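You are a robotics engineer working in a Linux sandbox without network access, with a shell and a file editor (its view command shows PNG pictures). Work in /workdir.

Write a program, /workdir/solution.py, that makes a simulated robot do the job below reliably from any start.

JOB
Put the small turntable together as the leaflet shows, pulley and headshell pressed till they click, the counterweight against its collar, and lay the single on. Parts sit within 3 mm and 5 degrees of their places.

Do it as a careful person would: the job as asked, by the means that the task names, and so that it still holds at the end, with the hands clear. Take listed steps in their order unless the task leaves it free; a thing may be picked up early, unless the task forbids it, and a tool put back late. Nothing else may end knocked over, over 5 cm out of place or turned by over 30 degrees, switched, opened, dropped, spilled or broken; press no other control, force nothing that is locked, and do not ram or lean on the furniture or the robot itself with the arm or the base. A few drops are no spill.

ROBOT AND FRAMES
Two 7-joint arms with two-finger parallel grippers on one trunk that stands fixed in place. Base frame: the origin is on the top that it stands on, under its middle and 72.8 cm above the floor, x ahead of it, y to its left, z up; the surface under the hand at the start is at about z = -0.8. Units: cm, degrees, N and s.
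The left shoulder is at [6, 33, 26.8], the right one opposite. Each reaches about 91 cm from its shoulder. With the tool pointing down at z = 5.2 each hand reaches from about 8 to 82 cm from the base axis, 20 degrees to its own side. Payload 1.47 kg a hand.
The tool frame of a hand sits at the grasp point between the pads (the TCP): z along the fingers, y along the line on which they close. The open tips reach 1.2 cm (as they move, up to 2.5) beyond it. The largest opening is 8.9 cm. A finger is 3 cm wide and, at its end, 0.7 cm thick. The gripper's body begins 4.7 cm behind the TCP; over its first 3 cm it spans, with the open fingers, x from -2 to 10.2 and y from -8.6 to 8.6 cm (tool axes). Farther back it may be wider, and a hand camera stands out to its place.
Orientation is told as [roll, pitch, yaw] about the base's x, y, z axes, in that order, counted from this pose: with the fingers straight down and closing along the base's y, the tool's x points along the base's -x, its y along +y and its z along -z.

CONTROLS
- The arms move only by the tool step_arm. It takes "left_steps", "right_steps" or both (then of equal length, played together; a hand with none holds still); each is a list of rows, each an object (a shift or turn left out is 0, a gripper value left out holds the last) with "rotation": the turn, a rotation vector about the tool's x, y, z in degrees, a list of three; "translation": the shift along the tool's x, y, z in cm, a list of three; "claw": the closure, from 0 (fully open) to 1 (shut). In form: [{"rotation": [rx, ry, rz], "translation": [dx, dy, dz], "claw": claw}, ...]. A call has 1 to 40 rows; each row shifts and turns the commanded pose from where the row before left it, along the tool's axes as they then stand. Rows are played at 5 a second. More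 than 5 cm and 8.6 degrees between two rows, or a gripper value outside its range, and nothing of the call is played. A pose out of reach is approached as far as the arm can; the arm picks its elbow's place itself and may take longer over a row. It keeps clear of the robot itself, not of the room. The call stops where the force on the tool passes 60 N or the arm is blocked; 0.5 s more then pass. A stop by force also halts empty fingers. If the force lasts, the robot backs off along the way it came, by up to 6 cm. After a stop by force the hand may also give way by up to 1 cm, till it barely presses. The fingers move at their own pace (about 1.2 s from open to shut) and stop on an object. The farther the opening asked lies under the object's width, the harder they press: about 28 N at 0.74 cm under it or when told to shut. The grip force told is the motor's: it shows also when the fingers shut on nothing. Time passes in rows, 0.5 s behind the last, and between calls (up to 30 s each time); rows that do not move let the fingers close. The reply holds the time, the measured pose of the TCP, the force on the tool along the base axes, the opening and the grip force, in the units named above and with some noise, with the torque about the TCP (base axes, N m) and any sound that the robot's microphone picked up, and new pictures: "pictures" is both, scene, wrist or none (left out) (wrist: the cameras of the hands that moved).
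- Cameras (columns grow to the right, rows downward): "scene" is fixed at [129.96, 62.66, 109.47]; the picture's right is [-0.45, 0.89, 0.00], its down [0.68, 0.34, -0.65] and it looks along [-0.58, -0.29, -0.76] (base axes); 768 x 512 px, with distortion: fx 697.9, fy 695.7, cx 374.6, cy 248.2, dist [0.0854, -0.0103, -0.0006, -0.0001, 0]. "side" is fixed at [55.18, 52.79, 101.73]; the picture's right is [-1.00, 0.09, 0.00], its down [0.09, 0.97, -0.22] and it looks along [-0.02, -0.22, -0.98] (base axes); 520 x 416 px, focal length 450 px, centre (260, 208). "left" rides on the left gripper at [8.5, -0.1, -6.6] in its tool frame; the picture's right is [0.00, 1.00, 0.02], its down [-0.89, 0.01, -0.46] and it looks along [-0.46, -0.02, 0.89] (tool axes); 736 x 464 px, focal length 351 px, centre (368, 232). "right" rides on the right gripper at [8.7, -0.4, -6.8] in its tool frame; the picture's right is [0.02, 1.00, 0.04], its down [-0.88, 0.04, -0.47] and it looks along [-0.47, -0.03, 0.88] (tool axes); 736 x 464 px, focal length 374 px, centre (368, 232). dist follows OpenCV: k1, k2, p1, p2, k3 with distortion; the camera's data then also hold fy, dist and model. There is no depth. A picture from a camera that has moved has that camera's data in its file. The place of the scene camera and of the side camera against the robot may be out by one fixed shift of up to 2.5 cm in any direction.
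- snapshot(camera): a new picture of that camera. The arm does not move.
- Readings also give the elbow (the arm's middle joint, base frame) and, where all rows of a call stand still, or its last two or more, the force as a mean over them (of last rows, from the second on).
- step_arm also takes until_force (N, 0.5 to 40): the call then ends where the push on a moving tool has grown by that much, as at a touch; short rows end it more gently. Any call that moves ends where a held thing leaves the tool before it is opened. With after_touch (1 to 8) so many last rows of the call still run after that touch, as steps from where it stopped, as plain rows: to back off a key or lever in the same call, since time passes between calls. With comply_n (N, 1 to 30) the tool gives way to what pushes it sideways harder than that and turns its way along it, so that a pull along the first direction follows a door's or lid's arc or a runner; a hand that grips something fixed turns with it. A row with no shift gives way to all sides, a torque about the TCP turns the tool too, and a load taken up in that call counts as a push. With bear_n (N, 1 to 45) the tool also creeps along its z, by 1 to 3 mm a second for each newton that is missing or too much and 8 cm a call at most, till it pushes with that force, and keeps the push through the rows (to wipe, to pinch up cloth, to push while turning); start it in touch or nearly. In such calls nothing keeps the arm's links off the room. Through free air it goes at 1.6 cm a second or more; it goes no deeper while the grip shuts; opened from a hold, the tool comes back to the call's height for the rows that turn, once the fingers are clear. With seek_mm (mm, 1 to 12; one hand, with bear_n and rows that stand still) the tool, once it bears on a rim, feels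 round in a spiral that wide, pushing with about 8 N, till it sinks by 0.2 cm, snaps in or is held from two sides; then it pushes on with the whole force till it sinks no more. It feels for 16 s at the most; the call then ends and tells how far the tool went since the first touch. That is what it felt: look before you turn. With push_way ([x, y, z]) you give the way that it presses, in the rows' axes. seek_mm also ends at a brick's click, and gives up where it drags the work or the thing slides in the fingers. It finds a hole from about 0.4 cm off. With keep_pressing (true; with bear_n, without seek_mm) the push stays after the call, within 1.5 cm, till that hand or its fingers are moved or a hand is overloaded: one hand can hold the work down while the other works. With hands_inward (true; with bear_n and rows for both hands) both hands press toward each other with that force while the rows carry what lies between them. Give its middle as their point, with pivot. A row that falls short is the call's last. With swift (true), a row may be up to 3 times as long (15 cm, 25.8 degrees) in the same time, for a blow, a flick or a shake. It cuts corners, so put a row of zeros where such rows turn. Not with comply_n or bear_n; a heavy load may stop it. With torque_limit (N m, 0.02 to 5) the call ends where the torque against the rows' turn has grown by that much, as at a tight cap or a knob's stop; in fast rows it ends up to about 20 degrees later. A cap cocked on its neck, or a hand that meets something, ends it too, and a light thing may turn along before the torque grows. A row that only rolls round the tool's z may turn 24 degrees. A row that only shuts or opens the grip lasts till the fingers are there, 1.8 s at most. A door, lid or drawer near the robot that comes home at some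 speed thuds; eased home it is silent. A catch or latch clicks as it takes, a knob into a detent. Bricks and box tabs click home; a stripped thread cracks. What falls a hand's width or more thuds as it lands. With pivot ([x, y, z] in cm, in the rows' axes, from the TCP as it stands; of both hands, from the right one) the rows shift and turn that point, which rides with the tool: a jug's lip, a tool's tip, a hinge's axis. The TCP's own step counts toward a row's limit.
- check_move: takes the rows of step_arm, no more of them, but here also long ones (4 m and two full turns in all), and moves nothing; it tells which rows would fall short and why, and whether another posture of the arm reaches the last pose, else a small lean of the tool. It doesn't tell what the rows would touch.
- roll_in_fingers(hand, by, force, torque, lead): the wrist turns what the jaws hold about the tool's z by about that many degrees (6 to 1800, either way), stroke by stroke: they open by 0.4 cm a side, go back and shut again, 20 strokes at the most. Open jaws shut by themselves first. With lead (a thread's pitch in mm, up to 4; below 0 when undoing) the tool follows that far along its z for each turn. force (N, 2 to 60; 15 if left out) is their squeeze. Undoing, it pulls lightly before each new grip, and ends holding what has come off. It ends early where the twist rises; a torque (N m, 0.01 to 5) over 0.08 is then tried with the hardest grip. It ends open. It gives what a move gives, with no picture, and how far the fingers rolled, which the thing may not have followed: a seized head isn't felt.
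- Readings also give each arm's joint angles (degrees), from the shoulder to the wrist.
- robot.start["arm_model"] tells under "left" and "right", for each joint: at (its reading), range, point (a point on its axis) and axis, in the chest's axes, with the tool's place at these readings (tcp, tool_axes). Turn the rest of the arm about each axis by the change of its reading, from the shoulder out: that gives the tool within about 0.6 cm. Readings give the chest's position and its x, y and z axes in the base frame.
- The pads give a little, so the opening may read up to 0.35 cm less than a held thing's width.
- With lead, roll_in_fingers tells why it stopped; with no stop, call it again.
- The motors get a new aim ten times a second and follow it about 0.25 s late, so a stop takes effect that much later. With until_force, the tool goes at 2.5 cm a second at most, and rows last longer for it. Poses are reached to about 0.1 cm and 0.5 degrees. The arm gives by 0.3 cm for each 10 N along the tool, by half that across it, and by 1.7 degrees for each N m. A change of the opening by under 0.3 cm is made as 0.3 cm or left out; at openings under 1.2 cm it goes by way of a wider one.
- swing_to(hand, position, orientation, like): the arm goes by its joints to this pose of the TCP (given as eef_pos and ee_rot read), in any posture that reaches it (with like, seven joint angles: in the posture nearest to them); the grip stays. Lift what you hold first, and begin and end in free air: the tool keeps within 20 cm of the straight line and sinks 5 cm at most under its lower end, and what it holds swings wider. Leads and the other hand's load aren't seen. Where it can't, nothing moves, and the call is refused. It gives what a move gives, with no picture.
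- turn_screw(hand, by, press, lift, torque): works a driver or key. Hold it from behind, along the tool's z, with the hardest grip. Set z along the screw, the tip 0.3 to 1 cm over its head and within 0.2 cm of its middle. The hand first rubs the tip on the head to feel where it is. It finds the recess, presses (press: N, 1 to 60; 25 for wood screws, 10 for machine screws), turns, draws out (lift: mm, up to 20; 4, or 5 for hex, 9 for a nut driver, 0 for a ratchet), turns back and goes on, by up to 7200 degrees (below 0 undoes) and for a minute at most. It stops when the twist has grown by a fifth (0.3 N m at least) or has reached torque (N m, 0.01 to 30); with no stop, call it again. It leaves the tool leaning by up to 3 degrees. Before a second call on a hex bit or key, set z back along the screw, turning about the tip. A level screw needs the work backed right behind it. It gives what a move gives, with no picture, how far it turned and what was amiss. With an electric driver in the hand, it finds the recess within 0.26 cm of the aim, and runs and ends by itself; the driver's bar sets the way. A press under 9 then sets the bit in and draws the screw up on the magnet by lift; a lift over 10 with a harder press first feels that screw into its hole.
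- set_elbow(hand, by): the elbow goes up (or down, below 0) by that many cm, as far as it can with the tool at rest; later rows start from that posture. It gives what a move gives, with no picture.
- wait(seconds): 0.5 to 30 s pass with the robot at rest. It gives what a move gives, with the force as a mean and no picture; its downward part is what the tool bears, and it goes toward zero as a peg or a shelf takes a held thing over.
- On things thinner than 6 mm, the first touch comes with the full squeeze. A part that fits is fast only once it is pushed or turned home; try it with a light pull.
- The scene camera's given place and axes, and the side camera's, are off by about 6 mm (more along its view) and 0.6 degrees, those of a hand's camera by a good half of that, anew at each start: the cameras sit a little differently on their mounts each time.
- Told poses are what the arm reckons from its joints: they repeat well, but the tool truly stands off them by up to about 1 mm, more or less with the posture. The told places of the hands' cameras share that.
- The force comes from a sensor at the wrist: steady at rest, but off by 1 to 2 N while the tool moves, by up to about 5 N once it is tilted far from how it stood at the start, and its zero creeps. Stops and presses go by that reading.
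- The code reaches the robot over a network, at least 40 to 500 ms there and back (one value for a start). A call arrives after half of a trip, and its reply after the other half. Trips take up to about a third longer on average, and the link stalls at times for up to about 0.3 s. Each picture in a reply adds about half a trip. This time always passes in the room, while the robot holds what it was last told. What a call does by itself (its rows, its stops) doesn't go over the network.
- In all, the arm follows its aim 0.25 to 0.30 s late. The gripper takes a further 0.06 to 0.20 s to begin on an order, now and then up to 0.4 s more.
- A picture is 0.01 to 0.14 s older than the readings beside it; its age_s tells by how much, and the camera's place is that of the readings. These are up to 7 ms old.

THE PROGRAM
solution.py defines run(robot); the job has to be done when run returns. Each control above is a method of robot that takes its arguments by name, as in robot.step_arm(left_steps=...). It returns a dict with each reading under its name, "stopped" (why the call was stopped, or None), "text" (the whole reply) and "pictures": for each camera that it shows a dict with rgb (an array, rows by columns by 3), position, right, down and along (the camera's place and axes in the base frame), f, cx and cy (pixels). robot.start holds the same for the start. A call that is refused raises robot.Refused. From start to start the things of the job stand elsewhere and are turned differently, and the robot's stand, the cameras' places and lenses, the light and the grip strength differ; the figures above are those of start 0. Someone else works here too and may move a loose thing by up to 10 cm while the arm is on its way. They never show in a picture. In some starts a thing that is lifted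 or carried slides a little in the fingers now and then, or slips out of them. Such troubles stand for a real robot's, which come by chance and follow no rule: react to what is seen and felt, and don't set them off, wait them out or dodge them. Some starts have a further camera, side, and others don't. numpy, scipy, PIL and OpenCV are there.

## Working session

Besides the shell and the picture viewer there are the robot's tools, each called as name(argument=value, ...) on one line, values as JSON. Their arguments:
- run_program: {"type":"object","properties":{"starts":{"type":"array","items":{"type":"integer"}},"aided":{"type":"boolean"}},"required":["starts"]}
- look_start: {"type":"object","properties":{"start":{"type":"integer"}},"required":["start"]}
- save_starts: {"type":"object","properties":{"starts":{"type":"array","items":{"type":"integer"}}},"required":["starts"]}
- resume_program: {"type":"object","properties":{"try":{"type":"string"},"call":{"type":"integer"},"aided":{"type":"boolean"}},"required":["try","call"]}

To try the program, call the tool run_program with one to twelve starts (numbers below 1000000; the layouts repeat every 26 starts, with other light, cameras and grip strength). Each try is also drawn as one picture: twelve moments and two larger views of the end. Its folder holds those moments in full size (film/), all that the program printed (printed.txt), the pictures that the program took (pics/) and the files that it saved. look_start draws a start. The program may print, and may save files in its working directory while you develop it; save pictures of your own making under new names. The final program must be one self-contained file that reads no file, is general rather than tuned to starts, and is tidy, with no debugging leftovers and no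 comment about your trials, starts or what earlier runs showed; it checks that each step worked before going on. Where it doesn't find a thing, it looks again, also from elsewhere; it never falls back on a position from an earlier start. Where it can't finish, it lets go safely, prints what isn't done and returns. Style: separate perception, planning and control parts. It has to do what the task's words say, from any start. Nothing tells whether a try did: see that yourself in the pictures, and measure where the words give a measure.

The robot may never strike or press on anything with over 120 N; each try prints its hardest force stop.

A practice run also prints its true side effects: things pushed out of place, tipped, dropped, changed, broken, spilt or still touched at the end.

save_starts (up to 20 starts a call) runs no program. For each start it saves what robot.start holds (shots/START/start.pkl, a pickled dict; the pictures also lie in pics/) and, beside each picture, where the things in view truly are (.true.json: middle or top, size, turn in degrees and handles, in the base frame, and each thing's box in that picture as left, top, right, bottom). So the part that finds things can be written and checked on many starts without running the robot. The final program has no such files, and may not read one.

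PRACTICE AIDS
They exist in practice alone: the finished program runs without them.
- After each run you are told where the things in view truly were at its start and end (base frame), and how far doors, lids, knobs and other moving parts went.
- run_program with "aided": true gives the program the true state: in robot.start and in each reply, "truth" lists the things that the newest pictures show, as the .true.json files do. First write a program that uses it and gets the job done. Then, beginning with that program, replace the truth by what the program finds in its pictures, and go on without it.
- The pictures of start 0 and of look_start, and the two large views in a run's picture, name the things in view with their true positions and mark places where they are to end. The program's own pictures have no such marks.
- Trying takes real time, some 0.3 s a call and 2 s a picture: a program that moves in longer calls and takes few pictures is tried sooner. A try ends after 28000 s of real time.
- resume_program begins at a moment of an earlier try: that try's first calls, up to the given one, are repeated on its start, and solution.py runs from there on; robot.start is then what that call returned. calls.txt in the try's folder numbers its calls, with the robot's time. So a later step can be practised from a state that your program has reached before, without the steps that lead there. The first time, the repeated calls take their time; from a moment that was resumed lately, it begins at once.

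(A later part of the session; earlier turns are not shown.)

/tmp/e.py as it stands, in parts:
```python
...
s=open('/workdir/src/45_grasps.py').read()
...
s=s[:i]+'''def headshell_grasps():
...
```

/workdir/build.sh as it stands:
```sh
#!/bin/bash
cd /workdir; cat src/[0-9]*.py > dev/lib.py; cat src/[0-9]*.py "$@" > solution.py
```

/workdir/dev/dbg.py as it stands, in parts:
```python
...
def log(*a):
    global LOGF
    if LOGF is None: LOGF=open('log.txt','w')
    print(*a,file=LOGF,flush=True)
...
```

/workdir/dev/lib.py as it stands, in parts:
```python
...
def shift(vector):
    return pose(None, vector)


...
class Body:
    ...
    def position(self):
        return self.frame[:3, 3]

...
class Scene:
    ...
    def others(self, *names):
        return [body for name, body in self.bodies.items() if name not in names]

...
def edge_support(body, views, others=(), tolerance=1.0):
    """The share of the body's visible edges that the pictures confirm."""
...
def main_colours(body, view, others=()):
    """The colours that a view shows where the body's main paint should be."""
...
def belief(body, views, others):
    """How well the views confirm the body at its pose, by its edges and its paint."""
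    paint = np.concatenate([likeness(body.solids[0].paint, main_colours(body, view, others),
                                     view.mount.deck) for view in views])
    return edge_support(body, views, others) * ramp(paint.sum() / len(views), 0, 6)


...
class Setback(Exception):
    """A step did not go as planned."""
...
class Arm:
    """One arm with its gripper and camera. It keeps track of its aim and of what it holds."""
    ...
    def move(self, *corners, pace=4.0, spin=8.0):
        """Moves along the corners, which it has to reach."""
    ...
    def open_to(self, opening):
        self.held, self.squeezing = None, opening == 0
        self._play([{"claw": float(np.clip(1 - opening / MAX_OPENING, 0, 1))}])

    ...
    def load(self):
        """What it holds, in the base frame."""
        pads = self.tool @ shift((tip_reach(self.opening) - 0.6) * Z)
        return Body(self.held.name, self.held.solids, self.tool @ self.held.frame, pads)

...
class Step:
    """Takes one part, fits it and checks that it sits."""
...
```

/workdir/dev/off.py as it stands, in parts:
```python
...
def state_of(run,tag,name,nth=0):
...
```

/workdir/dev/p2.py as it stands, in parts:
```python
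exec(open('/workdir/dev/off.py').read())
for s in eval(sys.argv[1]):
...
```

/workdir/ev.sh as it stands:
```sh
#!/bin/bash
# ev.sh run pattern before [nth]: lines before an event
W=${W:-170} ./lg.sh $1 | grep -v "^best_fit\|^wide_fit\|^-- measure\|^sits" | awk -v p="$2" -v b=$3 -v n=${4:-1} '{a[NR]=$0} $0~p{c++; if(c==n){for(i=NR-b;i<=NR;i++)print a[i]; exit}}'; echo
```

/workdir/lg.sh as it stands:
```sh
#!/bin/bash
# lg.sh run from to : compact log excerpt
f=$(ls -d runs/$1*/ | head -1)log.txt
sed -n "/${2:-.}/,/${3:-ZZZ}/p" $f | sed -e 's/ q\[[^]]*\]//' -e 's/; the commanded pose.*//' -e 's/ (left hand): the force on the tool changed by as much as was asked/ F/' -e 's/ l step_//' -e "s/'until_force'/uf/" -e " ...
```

```bash
cd /workdir && W=170 ./lg.sh 039_start78 "push_home single" "inspect" | grep -v "^-- measure"; grep "~ headshell" runs/039_start78/log.txt | head -2; grep "~ adaptor" runs/039_start88/log.txt | head -2
```

```text
-- push_home single @332
  #333 626.9 3  p[59.11,29.97,11.33] r[87.8,-0.1,167.3] F[0.0,0.3,1.0] w0.16 
  ~ single [56.9, 20.2, 10.9] -> [56.8, 19.8, 10.0] 138.0 3
  #334 629.1 7  p[59.02,29.58,10.43] r[87.8,-0.1,167.3] F[-0.1,0.6,1.1] w0.16 
  ~ single [56.8, 19.8, 10.0] -> [57.0, 20.5, 10.0] 138.0 3
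  #335 637.9 40 {uf: 4} p[59.25,30.29,10.52] r[87.7,0.0,167.3] F[-0.2,0.5,1.0] w0.16 
  #336 638.8 1  p[59.24,30.31,10.51] r[87.7,0.0,167.4] F[-0.1,0.5,1.0] w0.16 
to_go: 0.66 
  #337 641.8 11 {uf: 4} p[59.19,30.37,9.75] r[88.2,0.1,167.4] F[0.2,0.4,3.4] w0.2 
wide_fit: 0.83 single [56.99 20.72  9.58] tilt 1.2 yaw -102.6 ERR [ 0.09  0.12 -0.32] (tilt 1 yaw 138.0) 
  ~ single [56.9, 20.6, 9.9] -> [56.8, 20.2, 11.4] 138.0 3
  #339 644.8 8  p[59.09,29.95,11.9] r[87.7,0.0,167.3] F[0.1,0.5,0.9] w0.16 
best_fit: 0.84 single [56.85 20.23 11.16] tilt 4.8 yaw -102.7 ERR [ 0.05  0.03 -0.24] (tilt 3 yaw 138.0) 
wide_fit: 0.84 single [56.87 20.31 11.08] tilt 5.4 yaw -102.7 ERR [ 0.07  0.11 -0.32] (tilt 3 yaw 138.0) 
measure_load: single [56.87 20.31 11.08] tilt 5.4 yaw -102.7 ERR [ 0.07  0.11 -0.32] (tilt 3 yaw 138.0) | held [-0.04 -0.42  9.92] [-0.01  1.    0.05] 
  ~ single [56.8, 20.2, 11.4] -> [56.8, 20.1, 10.9] 138.0 3
  #341 646.8 2  p[59.02,29.86,11.3] r[88.2,-1.0,167.4] F[-0.1,0.9,0.9] w0.16 
  #342 647.7 1  p[59.02,29.86,11.3] r[88.1,-1.0,167.4] F[0.0,0.4,1.3] w0.16 
  #343 648.7 1  p[59.08,29.95,11.4] r[88.3,-0.6,167.9] F[-0.1,0.4,0.9] w0.16 
  ~ single [56.9, 20.2, 11.0] -> [57.0, 19.9, 10.9] 139.0 3
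  #344 649.8 1  p[59.13,29.78,11.4] r[88.0,-0.9,167.4] F[0.1,0.1,1.5] w0.16 
  #345 650.7 1  p[59.01,29.86,11.19] r[88.7,-0.9,167.8] F[0.1,0.4,1.0] w0.16 
  ~ single [57.0, 20.0, 10.9] -> [56.9, 19.7, 10.1] 140.0 2
  #346 652.9 7  p[58.97,29.53,10.41] r[88.6,-0.9,167.9] F[0.0,0.3,1.1] w0.16 
  ~ single [56.9, 19.7, 10.1] -> [57.1, 20.4, 10.0] 140.0 2
  #347 661.6 40 {uf: 4} p[59.12,30.28,10.31] r[88.5,-0.9,167.8] F[-0.8,0.3,1.0] w0.16 
  #348 662.6 1  p[59.15,30.32,10.31] r[88.5,-0.9,167.8] F[-0.6,0.2,1.0] w0.16 
to_go: 0.48 
  ~ single [57.1, 20.5, 10.0] -> [57.0, 20.5, 9.3] 140.0 2
  #349 665.1 9 {uf: 4} p[59.11,30.33,9.7] r[88.5,-0.9,167.8] F[-0.1,0.4,1.1] w0.16 
wide_fit: 0.79 single [57.02 20.46  9.22] tilt 3.1 yaw -102.3 ERR [ 0.02 -0.04 -0.08] (tilt 2 yaw 140.0) 
-- let_go single @350
  ~ adaptor [57.0, 20.4, 9.1] -> [56.9, 20.1, 9.2] 93.0 3
  ~ single [57.0, 20.5, 9.3] -> [56.9, 20.2, 8.7] 140.0 4
  #351 667.3 1  p[59.11,30.33,9.67] r[88.4,-0.9,167.8] F[0.0,0.6,1.5] w0.76 
  ~ single [56.9, 20.2, 8.7] -> [56.9, 20.4, 8.5] 139.0 0
  #352 669.4 7  p[59.99,34.24,9.84] r[88.4,-0.8,167.8] F[-0.1,0.6,1.4] w0.72 
wide_fit: 0.87 single [56.95 20.55  8.21] tilt 0.4 yaw 2.5 ERR [ 0.05  0.15 -0.29] (tilt 0 yaw 139.0) 
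sits: False [-0.28  0.32] 
!! single: it does not sit
==== -- attempt 1 single @353 rss 240
  #354 672.8 l wait 0 {'seconds': 2} p[59.99,34.22,9.82] r[88.4,-0.9,167.8] F[-0.1,0.6,1.3] w0.72 
  #356 677.3 16  p[60.28,14.71,35.45] r[-6.4,3.6,140.5] F[-0.2,0.2,-0.3] w0.72 
  #357 679.4 1  p[60.28,14.72,35.42] r[-6.4,3.6,140.5] F[-0.3,0.1,-0.3] w8.88 
  #359 682.4 9  p[53.31,20.48,36.04] r[0.1,25.2,-169.7] F[0.3,-0.3,-0.4] w8.88 
  #361 685.5 10  p[62.7,31.5,33.3] r[-0.1,-10.1,-119.8] F[-0.1,0.1,0.1] w8.88 
best_fit: 0.75 plinth [60.42 20.37  4.96] tilt 0.2 yaw 3.2 ERR [ 0.02 -0.13 -0.04] (tilt 0 yaw 3.0) 
best_fit: 0.90 single [56.95 20.26  8.42] tilt 0.2 yaw 2.5 ERR [ 0.05 -0.14 -0.08] (tilt 0 yaw 139.0) 
sits: True [0.03 0.1 ] 
sits: True [0.03 0.1 ] 
==== -- inspect single @362
  ~ headshell [37.0, 32.6, 1.2] -> [31.2, 31.4, 1.2] 71.0 90
  ~ headshell [31.2, 31.3, 1.2] -> [31.2, 31.3, 5.2] 72.0 90
  ~ adaptor [69.8, 32.2, 0.7] -> [72.8, 26.6, 0.7] 164.0 0
  ~ adaptor [72.8, 26.6, 0.7] -> [72.8, 26.6, 4.7] 164.0 0
```

```bash
cd /workdir && cat > dev/dropper2.py <<'E'
# dev only: lets some parts fall once on the way
CHANCE={'pulley':1,'idler':.5,'hub':.5,'platter':.25,'tone arm':.35,'counterweight':.6,'headshell':.6,'adaptor':.4,'single':.35}
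ARMED=[];RNG=[]
_offer,_follow=Step.offer,Arm.follow
def offer(s):
    if not RNG: RNG.append(np.random.default_rng(int(abs(s.scene['plinth'].position[0])*1000)))
    if RNG[0].random()<CHANCE.pop(s.name,0): ARMED[:]=[int(RNG[0].integers(2,10))]
    try: _offer(s)
    finally: ARMED.clear()
def follow(a,poses,**k):
    if not(ARMED and a.held): return _follow(a,poses,**k)
    if ARMED[0]>len(poses): ARMED[0]-=len(poses);return _follow(a,poses,**k)
    n=ARMED.pop();name=a.held.name;_follow(a,poses[:n]);a.lost=a.load();log('!! DROPPING',name,a.lost.middle)
    a.open_to(a.opening+1.5)
    if name in('platter','single'): a.move(a.aim@shift(-3*Z))
    a.open_to(0);raise Setback('dropped on purpose')
Step.offer,Arm.follow=offer,follow
E
cat >> dev/hook.py <<'E'
def print(*a,**k):
    if k or str(a[0]).startswith(('The turn','Not fitted','Trace')) or 'Error' in str(a[0]): builtins.print(*a,**k)
    if not k: log('!!',*a)
E
./build.sh dev/dbg.py dev/dropper2.py dev/hook.py; python3 -c "import solution"; cat > sum.sh <<'E'
#!/bin/bash
for d in runs/$1*/; do echo "${d:5}: $(grep '^!!' $d/log.txt | grep -v 'on purpose' | sed 's/^!! //; s/ \[.*//' | uniq -c | sed 's/^ *1 //; s/^ *//' | paste -sd';' | cut -c1-${W:-600})"; done
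E
chmod +x sum.sh
```

```text
(no output)
```

run_program(starts=[105,106,107,108,110,111,113,116], aided=true)

```text
start 105: the program ran to its end; ended at 374 s after 181 calls; force stops 0; side effects: none; picture: runs/041_start105/film.png
truly, at the start (base frame, cm): turntable plinth middle [54.4, 13.3, 5.2], turned -170.0 degrees; idler wheel middle [26.5, 29.2, 0.8], turned 129.0 degrees; platter hub middle [78.4, 32.4, 2.9], turned 0.0 degrees; teal platter middle [30.1, 14.4, 3.0], turned 53.0 degrees; tone arm middle [18.1, 19.2, 4.4], turned 180.0 degrees; counterweight middle [43.5, 29.3, 1.5], turned 180.0 degrees; centre adaptor middle [56.2, 29.6, 1.0], turned 62.0 degrees; vinyl single middle [80.1, 14.1, 2.9], turned 169.0 degrees; motor pulley middle [47.6, 31.4, 1.0], turned -2.0 degrees; headshell middle [33.1, 28.2, 1.4], turned 24.0 degrees; leaflet middle [50.4, -13.3, 12.7], turned 171.0 degrees; red work board middle [54.3, 18.0, 2.7], turned 180.0 degrees
truly, at the end (base frame, cm): turntable plinth middle [54.4, 13.3, 5.2], turned -170.0 degrees; idler wheel middle [26.5, 29.2, 0.8], turned 129.0 degrees; platter hub middle [78.4, 32.4, 2.9], turned 0.0 degrees; teal platter middle [30.1, 14.4, 3.0], turned 53.0 degrees; tone arm middle [18.1, 19.2, 4.4], turned 180.0 degrees; counterweight middle [43.5, 29.3, 1.5], turned 180.0 degrees; centre adaptor middle [56.2, 29.6, 1.0], turned 62.0 degrees; vinyl single middle [80.1, 14.1, 2.9], turned 169.0 degrees; motor pulley middle [50.9, 25.4, 1.0], turned 8.0 degrees; headshell middle [33.1, 28.2, 1.4], turned 24.0 degrees; red work board middle [54.3, 18.0, 2.7], turned 180.0 degrees; leaflet middle [50.4, -13.3, 12.7], turned 171.0 degrees
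Not fitted: pulley, idler, hub, platter, tone arm, counterweight, headshell, adaptor, single.

start 106: the program ran to its end; ended at 730 s after 402 calls; force stops 0; side effects: none; picture: runs/041_start106/film.png
truly, at the start (base frame, cm): turntable plinth middle [53.5, 18.2, 5.3], turned -163.0 degrees; idler wheel middle [55.8, 37.2, 0.9], turned 162.0 degrees; platter hub middle [79.5, 38.2, 3.0], turned 153.0 degrees; teal platter middle [29.2, 18.1, 3.1], turned 101.0 degrees; tone arm middle [17.0, 22.3, 4.5], turned -177.0 degrees; counterweight middle [41.7, 33.7, 1.6], turned -177.0 degrees; centre adaptor middle [71.5, 39.5, 0.8], turned 79.0 degrees; vinyl single middle [79.1, 20.5, 3.0], turned 15.0 degrees; motor pulley middle [47.7, 36.2, 1.1], turned -124.0 degrees; headshell middle [31.2, 31.7, 1.5], turned -88.0 degrees; leaflet middle [53.8, -4.3, 12.8], turned -178.0 degrees; red work board middle [53.2, 23.1, 2.8], turned -177.0 degrees
truly, at the end (base frame, cm): turntable plinth middle [53.5, 18.2, 5.3], turned -163.0 degrees; idler wheel middle [59.4, 22.5, 6.8], turned -154.0 degrees; platter hub middle [56.9, 19.2, 7.2], turned 177.0 degrees; teal platter middle [56.9, 19.2, 8.2], turned 157.0 degrees; tone arm middle [45.1, 13.4, 8.7], turned -163.0 degrees; counterweight middle [46.9, 7.2, 9.6], turned 17.0 degrees; centre adaptor middle [56.9, 19.2, 9.4], turned 124.0 degrees; vinyl single middle [56.9, 19.3, 8.8], turned -45.0 degrees; headshell middle [41.7, 22.1, 9.5], turned -163.0 degrees; red work board middle [53.2, 23.1, 2.8], turned -177.0 degrees; leaflet middle [53.8, -4.3, 12.8], turned -178.0 degrees
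The turntable is put together.

start 107: the program ran to its end; ended at 717 s after 361 calls; force stops 0; side effects: none; picture: runs/041_start107/film.png
truly, at the start (base frame, cm): turntable plinth middle [57.2, 10.0, 5.2], turned 170.0 degrees; idler wheel middle [49.7, 33.8, -0.1], turned 36.0 degrees; platter hub middle [79.2, 25.9, 2.9], turned 179.0 degrees; teal platter middle [34.3, 11.8, 3.0], turned 12.0 degrees; tone arm middle [22.4, 16.8, 4.3], turned 179.0 degrees; counterweight middle [47.8, 26.5, 1.4], turned 179.0 degrees; centre adaptor middle [69.7, 25.0, 1.0], turned -62.0 degrees; vinyl single middle [84.3, 10.8, 2.8], turned -4.0 degrees; motor pulley middle [53.3, 26.0, 1.0], turned -41.0 degrees; headshell middle [39.0, 25.3, 1.3], turned -142.0 degrees; leaflet middle [57.3, -15.3, 12.6], turned 175.0 degrees; red work board middle [58.5, 15.1, 2.6], turned 179.0 degrees
truly, at the end (base frame, cm): turntable plinth middle [57.3, 10.0, 5.2], turned 170.0 degrees; idler wheel middle [64.5, 11.1, 6.7], turned -84.0 degrees; platter hub middle [60.7, 9.4, 7.1], turned -42.0 degrees; teal platter middle [53.1, 6.8, 7.4], turned -10.0 degrees; tone arm middle [22.4, 16.8, 4.3], turned 179.0 degrees; counterweight middle [47.9, 26.5, 1.4], turned 179.0 degrees; centre adaptor middle [69.7, 25.0, 1.0], turned -62.0 degrees; vinyl single middle [84.3, 10.8, 2.8], turned -4.0 degrees; motor pulley middle [66.6, 12.0, 6.6], turned 0.0 degrees; headshell middle [39.0, 25.3, 1.3], turned -142.0 degrees; red work board middle [58.6, 15.1, 2.6], turned 179.0 degrees; leaflet middle [57.3, -15.3, 12.6], turned 175.0 degrees
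Not fitted: platter, tone arm, counterweight, headshell, adaptor, single.

start 108: the program ran to its end; ended at 811 s after 366 calls; force stops 0; side effects: deck weight on the floor; picture: runs/041_start108/film.png
truly, at the start (base frame, cm): turntable plinth middle [56.7, 17.8, 5.4], turned -169.0 degrees; idler wheel middle [74.4, 38.0, 1.0], turned 31.0 degrees; platter hub middle [81.9, 37.3, 3.1], turned 143.0 degrees; teal platter middle [34.4, 15.8, 3.2], turned 117.0 degrees; tone arm middle [21.9, 19.2, 4.6], turned -173.0 degrees; counterweight middle [45.9, 32.3, 1.7], turned -173.0 degrees; centre adaptor middle [67.9, 35.2, 1.2], turned -29.0 degrees; vinyl single middle [84.1, 21.4, 3.1], turned 29.0 degrees; motor pulley middle [61.0, 37.3, 1.2], turned -143.0 degrees; headshell middle [37.5, 32.7, 1.6], turned 55.0 degrees; leaflet middle [62.3, -9.3, 12.9], turned -167.0 degrees; red work board middle [58.0, 22.4, 2.9], turned -173.0 degrees
truly, at the end (base frame, cm): turntable plinth middle [56.4, 17.7, 5.4], turned -169.0 degrees; idler wheel middle [62.7, 21.4, 6.9], turned 111.0 degrees; platter hub middle [59.8, 18.4, 7.3], turned 179.0 degrees; teal platter middle [59.8, 18.4, 8.3], turned 121.0 degrees; tone arm middle [47.5, 13.8, 8.8], turned -170.0 degrees; counterweight middle [90.8, 134.0, -71.2], turned -107.0 degrees; centre adaptor middle [67.9, 35.2, 1.2], turned -29.0 degrees; vinyl single middle [84.1, 21.4, 3.1], turned 29.0 degrees; motor pulley middle [64.3, 23.0, 6.8], turned -168.0 degrees; headshell middle [37.5, 32.7, 1.6], turned 55.0 degrees; red work board middle [58.0, 22.4, 2.9], turned -173.0 degrees; leaflet middle [62.3, -9.3, 12.9], turned -167.0 degrees
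Not fitted: counterweight, headshell, adaptor, single.

start 110: the program ran to its end; ended at 904 s after 400 calls; force stops 0; side effects: deck weight on the floor; picture: runs/041_start110/film.png
truly, at the start (base frame, cm): turntable plinth middle [55.1, 10.8, 5.3], turned 174.0 degrees; idler wheel middle [57.2, 30.0, 0.9], turned -36.0 degrees; platter hub middle [77.5, 31.1, 2.1], turned 142.0 degrees; teal platter middle [32.4, 13.3, 3.1], turned 82.0 degrees; tone arm middle [20.5, 18.5, 4.5], turned 178.0 degrees; counterweight middle [46.2, 27.8, 1.6], turned 178.0 degrees; centre adaptor middle [69.6, 26.0, 1.1], turned 33.0 degrees; vinyl single middle [82.3, 11.5, 2.9], turned -168.0 degrees; motor pulley middle [48.9, 29.9, 1.1], turned 99.0 degrees; headshell middle [35.3, 28.2, 1.4], turned -20.0 degrees; leaflet middle [51.7, -17.1, 12.7], turned 179.0 degrees; red work board middle [56.7, 16.2, 2.7], turned 178.0 degrees
truly, at the end (base frame, cm): turntable plinth middle [55.1, 10.8, 5.3], turned 174.0 degrees; idler wheel middle [62.2, 12.5, 6.8], turned 90.0 degrees; platter hub middle [58.6, 10.4, 7.2], turned 72.0 degrees; teal platter middle [58.6, 10.4, 8.2], turned 59.0 degrees; tone arm middle [45.3, 9.7, 8.7], turned 174.0 degrees; counterweight middle [12.3, 4.2, -71.3], turned 92.0 degrees; centre adaptor middle [69.6, 26.0, 1.1], turned 33.0 degrees; vinyl single middle [82.3, 11.5, 2.9], turned -168.0 degrees; motor pulley middle [64.2, 13.6, 6.7], turned 40.0 degrees; headshell middle [35.3, 28.2, 1.4], turned -20.0 degrees; red work board middle [56.7, 16.2, 2.7], turned 178.0 degrees; leaflet middle [51.7, -17.1, 12.7], turned 179.0 degrees
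Not fitted: counterweight, headshell, adaptor, single.

start 111: the program ran to its end; ended at 1268 s after 668 calls; force stops 0; side effects: deck adaptor on the floor; picture: runs/041_start111/film.png
truly, at the start (base frame, cm): turntable plinth middle [56.4, 17.7, 4.9], turned 178.0 degrees; idler wheel middle [57.1, 37.2, 0.1], turned 81.0 degrees; platter hub middle [63.9, 31.5, 2.6], turned -123.0 degrees; teal platter middle [33.6, 18.0, 2.7], turned -138.0 degrees; tone arm middle [21.7, 23.0, 4.1], turned 179.0 degrees; counterweight middle [47.1, 32.8, 1.2], turned 179.0 degrees; centre adaptor middle [85.4, 37.3, 0.3], turned -103.0 degrees; vinyl single middle [83.6, 17.4, 2.6], turned 14.0 degrees; motor pulley middle [50.3, 31.9, 0.7], turned 150.0 degrees; headshell middle [38.1, 31.4, 1.1], turned 115.0 degrees; leaflet middle [44.0, -9.8, 12.4], turned -176.0 degrees; red work board middle [57.9, 21.5, 2.4], turned 179.0 degrees
truly, at the end (base frame, cm): turntable plinth middle [56.4, 17.7, 4.9], turned 178.0 degrees; idler wheel middle [63.4, 19.9, 6.4], turned 4.0 degrees; platter hub middle [59.9, 17.6, 6.8], turned -58.0 degrees; teal platter middle [60.0, 17.6, 7.8], turned -149.0 degrees; tone arm middle [46.9, 15.9, 8.3], turned 178.0 degrees; counterweight middle [46.6, 9.5, 9.2], turned 178.0 degrees; centre adaptor middle [77.1, 31.8, -72.2], turned 133.0 degrees; vinyl single middle [83.7, 17.4, 2.6], turned 14.0 degrees; motor pulley middle [65.3, 21.1, 6.3], turned 80.0 degrees; headshell middle [46.5, 25.2, 9.1], turned 178.0 degrees; red work board middle [57.9, 21.5, 2.4], turned 179.0 degrees; leaflet middle [44.0, -9.8, 12.4], turned -176.0 degrees
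truly, parts that move: white player clock key slides from 0 (shut) to 3 (open) mm: -0 at the start, -0 to -0 on the way, -0 at the end; clock reset key slides from 0 (shut) to 3 (open) mm: -0 at the start, -0 to -0 on the way, -0 at the end
Not fitted: adaptor, single.

start 113: the program ran to its end; ended at 1089 s after 571 calls; force stops 0; side effects: none; picture: runs/041_start113/film.png
truly, at the start (base frame, cm): turntable plinth middle [53.8, 11.4, 5.3], turned 176.0 degrees; idler wheel middle [49.0, 33.3, 0.5], turned 0.0 degrees; platter hub middle [84.7, 25.9, 3.0], turned 90.0 degrees; teal platter middle [31.0, 15.2, 3.1], turned -76.0 degrees; tone arm middle [19.4, 20.9, 4.5], turned 176.0 degrees; counterweight middle [45.4, 29.1, 1.6], turned 176.0 degrees; centre adaptor middle [68.3, 32.1, 0.7], turned 50.0 degrees; vinyl single middle [80.9, 11.4, 3.0], turned -179.0 degrees; motor pulley middle [60.7, 33.0, 0.2], turned -160.0 degrees; headshell middle [37.5, 29.9, 1.5], turned -65.0 degrees; leaflet middle [41.6, -12.8, 12.8], turned 176.0 degrees; red work board middle [55.4, 17.2, 2.8], turned 176.0 degrees
truly, at the end (base frame, cm): turntable plinth middle [53.9, 12.1, 5.3], turned 177.0 degrees; idler wheel middle [61.0, 14.2, 6.8], turned 54.0 degrees; platter hub middle [57.4, 12.0, 7.2], turned 157.0 degrees; teal platter middle [57.4, 12.0, 8.2], turned -82.0 degrees; tone arm middle [44.3, 10.4, 8.7], turned 177.0 degrees; counterweight middle [44.0, 4.0, 9.6], turned 177.0 degrees; centre adaptor middle [57.4, 12.0, 9.4], turned -17.0 degrees; vinyl single middle [79.5, 14.6, 3.1], turned -177.0 degrees; motor pulley middle [62.8, 15.4, 6.7], turned -173.0 degrees; headshell middle [44.0, 19.8, 9.5],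 turned 177.0 degrees; red work board middle [55.4, 17.9, 2.8], turned 176.0 degrees; leaflet middle [41.6, -12.8, 12.8], turned 176.0 degrees
truly, parts that move: black player clock key slides from 0 (shut) to 3 (open) mm: -0 at the start, -0 to -0 on the way, -0 at the end; clock reset key slides from 0 (shut) to 3 (open) mm: -0 at the start, -0 to -0 on the way, -0 at the end
Not fitted: single.

start 116: the program ran to its end; ended at 771 s after 450 calls; force stops 0; side effects: none; picture: runs/041_start116/film.png
truly, at the start (base frame, cm): turntable plinth middle [54.5, 24.0, 4.9], turned 172.0 degrees; idler wheel middle [61.2, 42.7, 0.5], turned -125.0 degrees; platter hub middle [81.9, 46.1, 2.6], turned -144.0 degrees; teal platter middle [32.0, 23.2, 2.7], turned -12.0 degrees; tone arm middle [19.6, 26.7, 4.1], turned -174.0 degrees; counterweight middle [43.7, 39.4, 1.2], turned -174.0 degrees; centre adaptor middle [72.5, 36.3, 0.7], turned -1.0 degrees; vinyl single middle [81.8, 28.1, 2.6], turned -3.0 degrees; motor pulley middle [46.5, 41.8, 0.7], turned -3.0 degrees; headshell middle [36.6, 36.4, 1.1], turned -138.0 degrees; leaflet middle [53.9, -1.0, 12.4], turned -168.0 degrees; red work board middle [55.7, 29.3, 2.4], turned -174.0 degrees
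truly, at the end (base frame, cm): turntable plinth middle [54.5, 23.9, 4.9], turned 173.0 degrees; idler wheel middle [61.7, 25.4, 6.4], turned -112.0 degrees; platter hub middle [58.0, 23.5, 6.8], turned -109.0 degrees; teal platter middle [58.0, 23.5, 7.8], turned -24.0 degrees; tone arm middle [44.8, 23.0, 8.3], turned 172.0 degrees; counterweight middle [44.0, 16.5, 9.2], turned 172.0 degrees; centre adaptor middle [58.0, 23.5, 9.0], turned -25.0 degrees; vinyl single middle [58.0, 23.6, 8.4], turned -62.0 degrees; motor pulley middle [63.7, 26.5, 6.3], turned -16.0 degrees; headshell middle [45.4, 32.3, 9.1], turned 172.0 degrees; red work board middle [55.7, 29.3, 2.4], turned -174.0 degrees; leaflet middle [54.1, -1.2, 12.4], turned -168.0 degrees
truly, parts that move: black player clock key slides from 0 (shut) to 3 (open) mm: -0 at the start, -0 to -0 on the way, -0 at the end; clock reset key slides from 0 (shut) to 3 (open) mm: -0 at the start, -0 to -0 on the way, -0 at the end
The turntable is put together.
```

```bash
cd /workdir; ./sum.sh 041
```

```text
041_start105/: DROPPING pulley;8 pulley: it is not where it was;Not fitted: pulley, idler, hub, platter, tone arm, counterweight, headshell, adaptor, single.
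041_start106/: DROPPING pulley;DROPPING hub;DROPPING counterweight;The turntable is put together.
041_start107/: DROPPING pulley;DROPPING idler;DROPPING hub;DROPPING platter;4 platter: the hub is not in its seat;platter: the fingers met something;3 platter: the hub is not in its seat;Not fitted: platter, tone arm, counterweight, headshell, adaptor, single.
041_start108/: DROPPING pulley;pulley: there is no way to grasp it;DROPPING counterweight;counterweight: it is not to be seen;counterweight: it is not where it was;6 counterweight: there is no way to grasp it;Not fitted: counterweight, headshell, adaptor, single.
041_start110/: DROPPING pulley;DROPPING idler;DROPPING tone arm;DROPPING counterweight;counterweight: it slipped out of the fingers;2 counterweight: it is not where it was;5 counterweight: there is no way to grasp it;Not fitted: counterweight, headshell, adaptor, single.
041_start111/: DROPPING pulley;DROPPING hub;DROPPING headshell;adaptor: it slipped out of the fingers;DROPPING adaptor;adaptor: there is no way to grasp it;2 adaptor: it is not to be seen;2 adaptor: there is no way to grasp it;adaptor: it is not to be seen;adaptor: there is no way to grasp it;Not fitted: adaptor, single.
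041_start113/: DROPPING pulley;DROPPING idler;DROPPING hub;hub: the plinth is not where it was;headshell: the fingers missed it;DROPPING headshell;9 single: there is no way to grasp it;Not fitted: single.
041_start116/: DROPPING pulley;DROPPING headshell;DROPPING adaptor;DROPPING single;single: the fingers missed it;The turntable is put together.
```

```bash
cd /workdir && F='^wide_fit\|^-- measure\|^sits\|^  #'; W=150 ./lg.sh 041_start105 DROPP "attempt 3" | grep -v "$F"; echo; W=150 ./lg.sh 041_start107 "DROPPING platter" "attempt 2" | grep -v "$F"; echo;  grep -n -B1 -A1 "~ \(single\|plinth\)" runs/041_start113/log.txt | grep -v "~ \(idler\|hub\|platter\|tone\|counter\|pulley\|head\|adap\)" | cut -c1-170; grep -h -A3 "^-- offer \(platter\|single\)" runs/0{39,41}*/log.txt | grep "best_fit: .* \(hub\|adaptor\)" | awk '{printf "%s %s, ",$2,$3}'
```

```text
!! DROPPING pulley [50.86 25.43  7.79]
  ~ pulley [50.9, 25.4, 7.9] -> [50.9, 25.4, 1.0] 8.0 0
!! pulley: dropped on purpose
==== -- attempt 1 pulley @42 rss 240
best_fit: 0.81 board [54.3  18.03  0.25] tilt 0.0 yaw -0.3 ERR [ 0.    0.03 -2.45] (tilt 0 yaw 180.0) 
best_fit: 0.71 plinth [54.41 13.31  5.21] tilt 0.0 yaw -170.0 ERR [0.01 0.01 0.01] (tilt 0 yaw -170.0) 
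best_fit: 0.90 platter [30.11 14.39  3.02] tilt 0.2 yaw -0.8 ERR [ 0.01 -0.01  0.02] (tilt 0 yaw 53.0) 
best_fit: 0.80 adaptor [56.2  29.63  1.06] tilt 1.1 yaw 0.0 ERR [-0.    0.03  0.06] (tilt 0 yaw 62.0) 
best_fit: 0.71 headshell [33.   28.21  1.34] tilt 0.0 yaw -66.9 ERR [-0.1   0.01 -0.06] (tilt 90 yaw 24.0) 
best_fit: 0.92 idler [26.51 29.23  0.81] tilt 0.9 yaw -0.0 ERR [0.01 0.03 0.01] (tilt 0 yaw 129.0) 
best_fit: 0.67 counterweight [43.46 29.3   1.51] tilt 90.1 yaw -79.6 ERR [-0.04  0.    0.01] (tilt 90 yaw 180.0) 
find_small_part: pulley pulley [50.9  25.4   0.99] tilt 0.0 yaw 0.0 ERR [ 0.   -0.   -0.01] (tilt 0 yaw 8.0) 
-- take pulley @52
plan_picking: grasp 0 side -83 cost 2.9 
best_fit: 0.70 pulley [50.88 25.45  1.  ] tilt 0.9 yaw -83.2 ERR [-0.02  0.05 -0.  ] (tilt 0 yaw 8.0) 
track_part: pulley [50.88 25.44  0.98] tilt 0.0 yaw -83.2 ERR [-0.02  0.04 -0.02] (tilt 0 yaw 8.0) 
best_fit: 0.76 pulley [50.88 25.47  0.93] tilt 1.9 yaw -83.2 ERR [-0.02  0.07 -0.07] (tilt 0 yaw 8.0) 
!! pulley: it is not where it was
==== -- attempt 2 pulley @58 rss 240
best_fit: 0.80 board [54.3  18.02  0.25] tilt 0.0 yaw -0.3 ERR [ 0.    0.02 -2.45] (tilt 0 yaw 180.0) 
best_fit: 0.75 plinth [54.42 13.3   5.19] tilt 0.1 yaw -170.0 ERR [ 0.02  0.   -0.01] (tilt 0 yaw -170.0) 
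best_fit: 0.76 pulley [50.91 25.41  1.  ] tilt 1.2 yaw -83.2 ERR [0.01 0.01 0.  ] (tilt 0 yaw 8.0) 
find_small_part: pulley pulley [50.91 25.41  0.99] tilt 0.0 yaw 0.0 ERR [ 0.01  0.01 -0.01] (tilt 0 yaw 8.0) 
best_fit: 0.92 platter [30.13 14.38  3.03] tilt 0.3 yaw -0.8 ERR [ 0.03 -0.02  0.03] (tilt 0 yaw 53.0) 
best_fit: 0.82 adaptor [56.2  29.63  1.04] tilt 0.7 yaw -0.0 ERR [0.   0.03 0.04] (tilt 0 yaw 62.0) 
best_fit: 0.73 headshell [33.03 28.19  1.34] tilt 0.4 yaw -66.7 ERR [-0.07 -0.01 -0.06] (tilt 90 yaw 24.0) 
best_fit: 0.92 idler [26.43 29.23  0.73] tilt 1.9 yaw -0.0 ERR [-0.07  0.03 -0.07] (tilt 0 yaw 129.0) 
best_fit: 0.74 counterweight [43.49 29.28  1.53] tilt 89.7 yaw 84.3 ERR [-0.01 -0.02  0.03] (tilt 90 yaw 180.0) 
-- take pulley @68
plan_picking: grasp 0 side -77 cost 2.8 (9s)
best_fit: 0.71 pulley [50.88 25.49  0.93] tilt 3.1 yaw -76.8 ERR [-0.02  0.09 -0.07] (tilt 0 yaw 8.0) 
track_part: pulley [50.89 25.45  0.98] tilt 0.0 yaw -76.8 ERR [-0.01  0.05 -0.02] (tilt 0 yaw 8.0) 
best_fit: 0.74 pulley [50.88 25.49  0.94] tilt 3.3 yaw -76.8 ERR [-0.02  0.09 -0.06] (tilt 0 yaw 8.0) 
!! pulley: it is not where it was
==== -- attempt 3 pulley @74 rss 240

!! DROPPING platter [48.07 10.2  14.8 ]
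  ~ platter [48.0, 10.2, 14.7] -> [51.3, 6.6, 8.1] 26.0 25
  ~ platter [51.3, 6.6, 8.1] -> [53.1, 5.7, 7.4] 33.0 19
!! platter: dropped on purpose
==== -- attempt 1 platter @211 rss 237
best_fit: 0.75 board [58.53 15.03  0.19] tilt 0.0 yaw -1.1 ERR [-0.07 -0.07 -2.41] (tilt 0 yaw 179.0) 
best_fit: 0.52 plinth [57.25  9.99  5.19] tilt 0.1 yaw 169.9 ERR [ 0.05 -0.01 -0.01] (tilt 0 yaw 170.0) 
best_fit: 0.80 tone arm [22.39 16.77  4.26] tilt 3.1 yaw 88.3 ERR [-0.01 -0.03 -0.04] (tilt 90 yaw 179.0) 
best_fit: 0.72 headshell [39.08 25.33  1.39] tilt 0.4 yaw 127.4 ERR [0.08 0.03 0.09] (tilt 90 yaw -142.0) 
best_fit: 0.60 counterweight [47.9  26.43  1.59] tilt 89.5 yaw 87.7 ERR [ 0.1  -0.07  0.19] (tilt 90 yaw 179.0) 
best_fit: 0.86 platter [53.17  5.66  7.39] tilt 19.3 yaw -0.2 ERR [ 0.07 -0.04 -0.01] (tilt 19 yaw 33.0) 
find_disc: platter platter [53.17  5.66  7.39] tilt 19.3 yaw -0.2 ERR [ 0.07 -0.04 -0.01] (tilt 19 yaw 33.0) 
-- take platter @221
plan_picking: grasp 0 side 53 cost 1.1 (3s)
best_fit: 0.87 platter [53.21  5.5   7.41] tilt 19.0 yaw -39.9 ERR [ 0.11 -0.2   0.01] (tilt 19 yaw 33.0) 
track_part: platter [53.21  5.5   7.41] tilt 19.0 yaw -39.9 ERR [ 0.11 -0.2   0.01] (tilt 19 yaw 33.0) 
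best_fit: 0.85 platter [53.21  5.53  7.41] tilt 19.1 yaw -39.9 ERR [ 0.11 -0.17  0.01] (tilt 19 yaw 33.0) 
track_part: platter [53.21  5.53  7.41] tilt 19.1 yaw -39.9 ERR [ 0.11 -0.17  0.01] (tilt 19 yaw 33.0) 
  ~ platter [53.1, 5.7, 7.4] -> [53.6, 5.7, 8.4] 35.0 28
  ~ hub [60.9, 9.3, 7.3] -> [60.6, 9.4, 7.1] -43.0 0
  ~ platter [53.4, 5.5, 8.5] -> [53.7, 4.7, 20.5] 22.0 0
-- offer platter @232
best_fit: 0.00 hub [60.73  9.42  6.98] tilt 0.1 yaw 169.9 ERR [ 0.13  0.02 -0.12] (tilt 0 yaw -43.0) 
!! platter: the hub is not in its seat
==== -- attempt 2 platter @233 rss 237

333:  ~ single [80.7, 11.3, 3.0] -> [79.2, 13.3, 3.1] -178.0 18
334-  #184 345.5 l step_ 1  p[74.15,20.09,14.79] r[0.1,21.8,-172.6] F[-0.6,-0.2,0.3] w6.64 q[20,35,-10,90,-3,35,23] 
--
441-to_go: 1.33 
442:  ~ plinth [53.6, 11.3, 5.3] -> [53.9, 12.1, 5.3] 177.0 0
--
449:  ~ single [79.2, 13.3, 3.1] -> [79.5, 14.5, 3.1] -177.0 18
0.73 hub, 0.84 adaptor, 0.69 hub, 0.85 adaptor, 0.66 hub, 0.79 adaptor, 0.74 hub, 0.84 adaptor, 0.73 hub, 0.90 adaptor, 0.70 hub, 0.71 hub, 0.83 adaptor, 0.70 hub, 0.84 adaptor, 0.66 hub, 0.83 adaptor, 0.78 hub, 0.91 adaptor, 0.68 hub, 0.84 adaptor, 0.61 hub, 0.00 hub, 0.00 hub, 0.00 hub, 0.00 hub, 0.00 hub, 0.00 hub, 0.00 hub, 0.77 hub, 0.76 hub, 0.72 hub, 0.76 hub, 0.78 hub, 0.88 adaptor, 0.89 adaptor, 
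```

```bash
cd /workdir && W=150 ./ev.sh 041_start110 "counterweight: it slipped" 16; W=150 ./ev.sh 041_start111 "adaptor: it slipped" 14; grep "~ adaptor\|DROPPING adap" runs/041_start111/log.txt; sed -n 425,443p runs/041_start113/log.txt | grep -v "^best\|^wide" | cut -c1-150; sed -n 452,456p runs/041_start113/log.txt | cut -c1-190; cat > /tmp/a.py <<'E'
exec(open('/workdir/dev/off.py').read())
import re
a=state_of('041_start105','attempt 2','pulley');V=a.V;S=a.S
idx={int(a):int(b) for a,b in re.findall(r'#(\d+) snap left v(\d+)',open(glob.glob('/workdir/runs/041_start105/log.txt')[0]).read())}
v=V[idx[58]];v.mount.deck=a.deck;P=S['pulley']
print(edge_support(P,[v],S.others()),belief(P,[v],S.others()),main_colours(P,v,S.others()).round()[::3].tolist(),a.deck)
cv2.imwrite('/tmp/v.png',v.rgb[...,::-1])
E
python3 /tmp/a.py; grep -n "def hues" -A8 src/*.py
```

```text
  #304 649.7 7  p[46.16,24.29,5.88] r[0.0,0.0,-96.0] F[-0.8,-0.4,0.3] w3.6 
track_part: counterweight [46.09 23.12  1.09] tilt 0.0 yaw -0.0 ERR [-0.01  0.02 -0.11] (tilt 0 yaw -162.0) 
  #306 651.7 1  p[46.18,24.27,5.88] r[0.0,0.0,-96.0] F[-0.6,-0.6,0.2] w3.6 
  #307 654.6 10 {uf: 7} p[46.18,24.27,2.92] r[0.0,0.0,-96.0] F[-0.6,-0.3,0.1] w3.6 
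  #308 656.4 1  p[46.18,24.27,2.93] r[0.0,0.0,-96.0] F[-0.5,-0.6,0.2] w2.37 
  #309 657.9 3  p[46.18,24.27,2.93] r[0.0,0.0,-96.0] F[-0.5,-0.3,0.3] w2.37 
  ~ counterweight [46.1, 23.1, 1.2] -> [46.1, 23.1, 5.1] -162.0 0
  #310 660.3 7  p[46.2,24.25,6.86] r[0.0,0.0,-96.0] F[-0.5,-0.3,-0.7] w2.37 
  ~ counterweight [46.1, 23.1, 5.1] -> [55.0, 26.5, 22.6] 86.0 38
  #311 665.8 20  p[54.93,26.55,24.79] r[0.0,35.2,162.7] F[-0.4,-0.5,-0.4] w2.32 
  #312 667.5 l swing 0  p[54.87,26.51,24.82] r[-0.4,34.9,162.3] F[-0.5,-0.2,-0.3] w2.32 
  ~ counterweight [55.0, 26.4, 22.6] -> [57.0, 26.6, 22.7] 62.0 45
  #313 669.5 5  p[56.71,26.97,24.87] r[0.2,42.4,140.9] F[-0.7,-0.5,-0.6] w2.32 
  #314 671.1 l swing 0  p[56.7,27.01,24.85] r[0.2,42.4,141.0] F[-0.6,-0.5,-0.5] w2.32 
  ~ counterweight [57.0, 26.7, 22.7] -> [27.1, 41.2, -67.1] 104.0 59
  #315 674.6 14  p[61.03,28.12,12.56] r[0.3,60.1,90.4] F[-0.5,-0.5,-0.2] w0.0 heard: thud, thud | stopped in row 12 (left hand): the held thing left t
!! counterweight: it slipped out of the fingers

==== -- attempt 0 adaptor @413 rss 236
-- take adaptor @413
plan_picking: grasp 2 side 35 cost 2.7 (10s)
  #414 753.5 1  p[47.28,26.49,15.24] r[0.4,28.9,89.7] F[0.0,-0.3,-0.7] w4.86 
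  #415 758.3 20  p[78.96,34.88,8.85] r[13.3,14.0,-144.9] F[0.1,-0.5,-0.1] w4.86 
track_part: adaptor [85.46 37.37  0.2 ] tilt 14.7 yaw 30.5 ERR [ 0.06  0.07 -0.1 ] (tilt 16 yaw -103.0) 
  #417 759.7 1  p[78.96,34.92,8.89] r[13.3,14.0,-144.9] F[0.0,-0.2,0.2] w4.86 
  #418 761.5 4  p[84.26,37.96,5.13] r[13.5,15.0,-144.3] F[-0.2,-0.3,-0.4] w4.86 
track_part: adaptor [85.46 37.38  0.33] tilt 14.4 yaw 30.7 ERR [0.06 0.08 0.03] (tilt 16 yaw -103.0) 
  #420 762.9 1  p[84.21,37.98,5.3] r[13.7,15.7,-144.3] F[-0.1,-0.5,-0.1] w4.86 
  #421 765.7 10 {uf: 7} p[85.27,37.84,2.54] r[13.7,15.7,-144.3] F[0.3,-0.4,-0.1] w4.86 
  #422 767.0 1  p[85.27,37.83,2.5] r[13.7,15.7,-144.3] F[0.1,-0.2,0.1] w3.58 
  #423 768.4 3  p[85.26,37.83,2.49] r[13.7,15.7,-144.3] F[0.0,-0.2,0.0] w3.58 
  #424 770.0 7  p[85.31,37.75,5.86] r[13.7,15.7,-144.3] F[-0.2,0.0,0.3] w0.35 stopped in row 6 (left hand): the held thing left the tool
!! adaptor: it slipped out of the fingers

  ~ adaptor [85.5, 37.2, 0.3] -> [85.5, 37.1, 4.4] -103.0 17
  ~ adaptor [85.5, 37.1, 4.4] -> [85.1, 36.9, 14.4] -104.0 17
!! DROPPING adaptor [85.05 36.93 14.35]
  ~ adaptor [85.1, 36.9, 14.4] -> [74.9, 48.3, -67.6] -149.0 113
  ~ adaptor [74.9, 48.3, -67.6] -> [77.1, 31.8, -72.2] 133.0 180
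  ~ hub [59.3, 10.7, 16.9] -> [57.2, 11.1, 9.5] 157.0 1
  #236 448.1 l step_ 4  p[56.89,11.06,10.46] r[0.0,-30.2,176.2] F[-0.1,-0.5,-0.5] w5.16 q[18,51,3,62,6,97,16] 
  #237 snap left v55
-- measure hub @237 held [0.84 0.   0.92]
measure_load: hub [57.1  11.06  9.55] tilt 1.1 yaw -3.8 ERR [ 0.   -0.04  0.05] (tilt 1 yaw 157.0) | held [ 0.79 -0.01  0.94] [-0.49  0.   -0.87] 
  ~ hub [57.1, 11.1, 9.5] -> [57.2, 11.1, 8.9] 157.0 0
  #238 450.4 l step_ 2  p[56.85,11.04,9.81] r[0.0,-29.3,176.2] F[-0.4,-0.5,-0.5] w5.16 q[18,50,3,64,6,94,16] 
-- push_home hub @238
  #239 451.8 l step_ 3  p[56.85,11.04,9.8] r[0.0,-29.3,176.2] F[-0.3,-0.5,-0.7] w5.16 q[18,50,3,64,6,94,16] 
to_go: 1.80 
  ~ hub [57.2, 11.1, 8.9] -> [57.1, 11.1, 8.4] 157.0 1
  #240 454.1 l step_ 22 {'until_force': 4} p[56.86,11.03,9.33] r[0.0,-29.3,176.2] F[-0.4,-0.5,-0.7] w5.16 q[18,50,3,65,6,94,16] stopped in row 8 (left
to_go: 1.33 
  ~ plinth [53.6, 11.3, 5.3] -> [53.9, 12.1, 5.3] 177.0 0
  ~ idler [60.7, 13.3, 6.8] -> [60.9, 14.2, 6.8] 54.0 0
  ~ board [55.2, 17.1, 2.8] -> [55.4, 17.9, 2.8] 176.0 0
  #241 461.7 l step_ 5 {'bear_n': 8,'seek_mm': 3} p[57.07,11.9,8.1] r[0.2,-28.7,176.2] F[1.4,0.3,4.7] w5.16 q[18,50,2,67,6,91,14] the left tool went since the first touch: [0.23, 0.89, 0.0]
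to_go: 0.10 
  #242 463.4 l step_ 5 {'until_force': 4} p[57.04,11.9,8.1] r[0.2,-28.5,176.2] F[2.8,-1.3,-0.3] w5.16 q[18,49,2,68,6,90,14] stopped in row 5 (left hand): the force on the tool changed by as 
to_go: 0.10 
0.6853321973952552 0.0 [[194.0, 205.0, 180.0], [194.0, 204.0, 186.0], [195.0, 205.0, 179.0]] [0.01 0.08 2.65]
src/30_search.py:10:def hues(rgb):
src/30_search.py-11-    """Red against green, green against blue, and brightness, on a log scale."""
src/30_search.py-12-    return (np.log(rgb + 15) @ [[1, 0, 0.2], [-1, 0.5, 0.2], [0, -0.5, 0.1]]).astype(np.float32)
src/30_search.py-13-
src/30_search.py-14-
src/30_search.py-15-def level_grid(centre, half, spacing):
src/30_search.py-16-    steps = np.arange(-round(half / spacing), round(half / spacing) + 1) * spacing
src/30_search.py-17-    return centre + steps[None, :, None] * X + steps[:, None, None] * Y
src/30_search.py-18-
```

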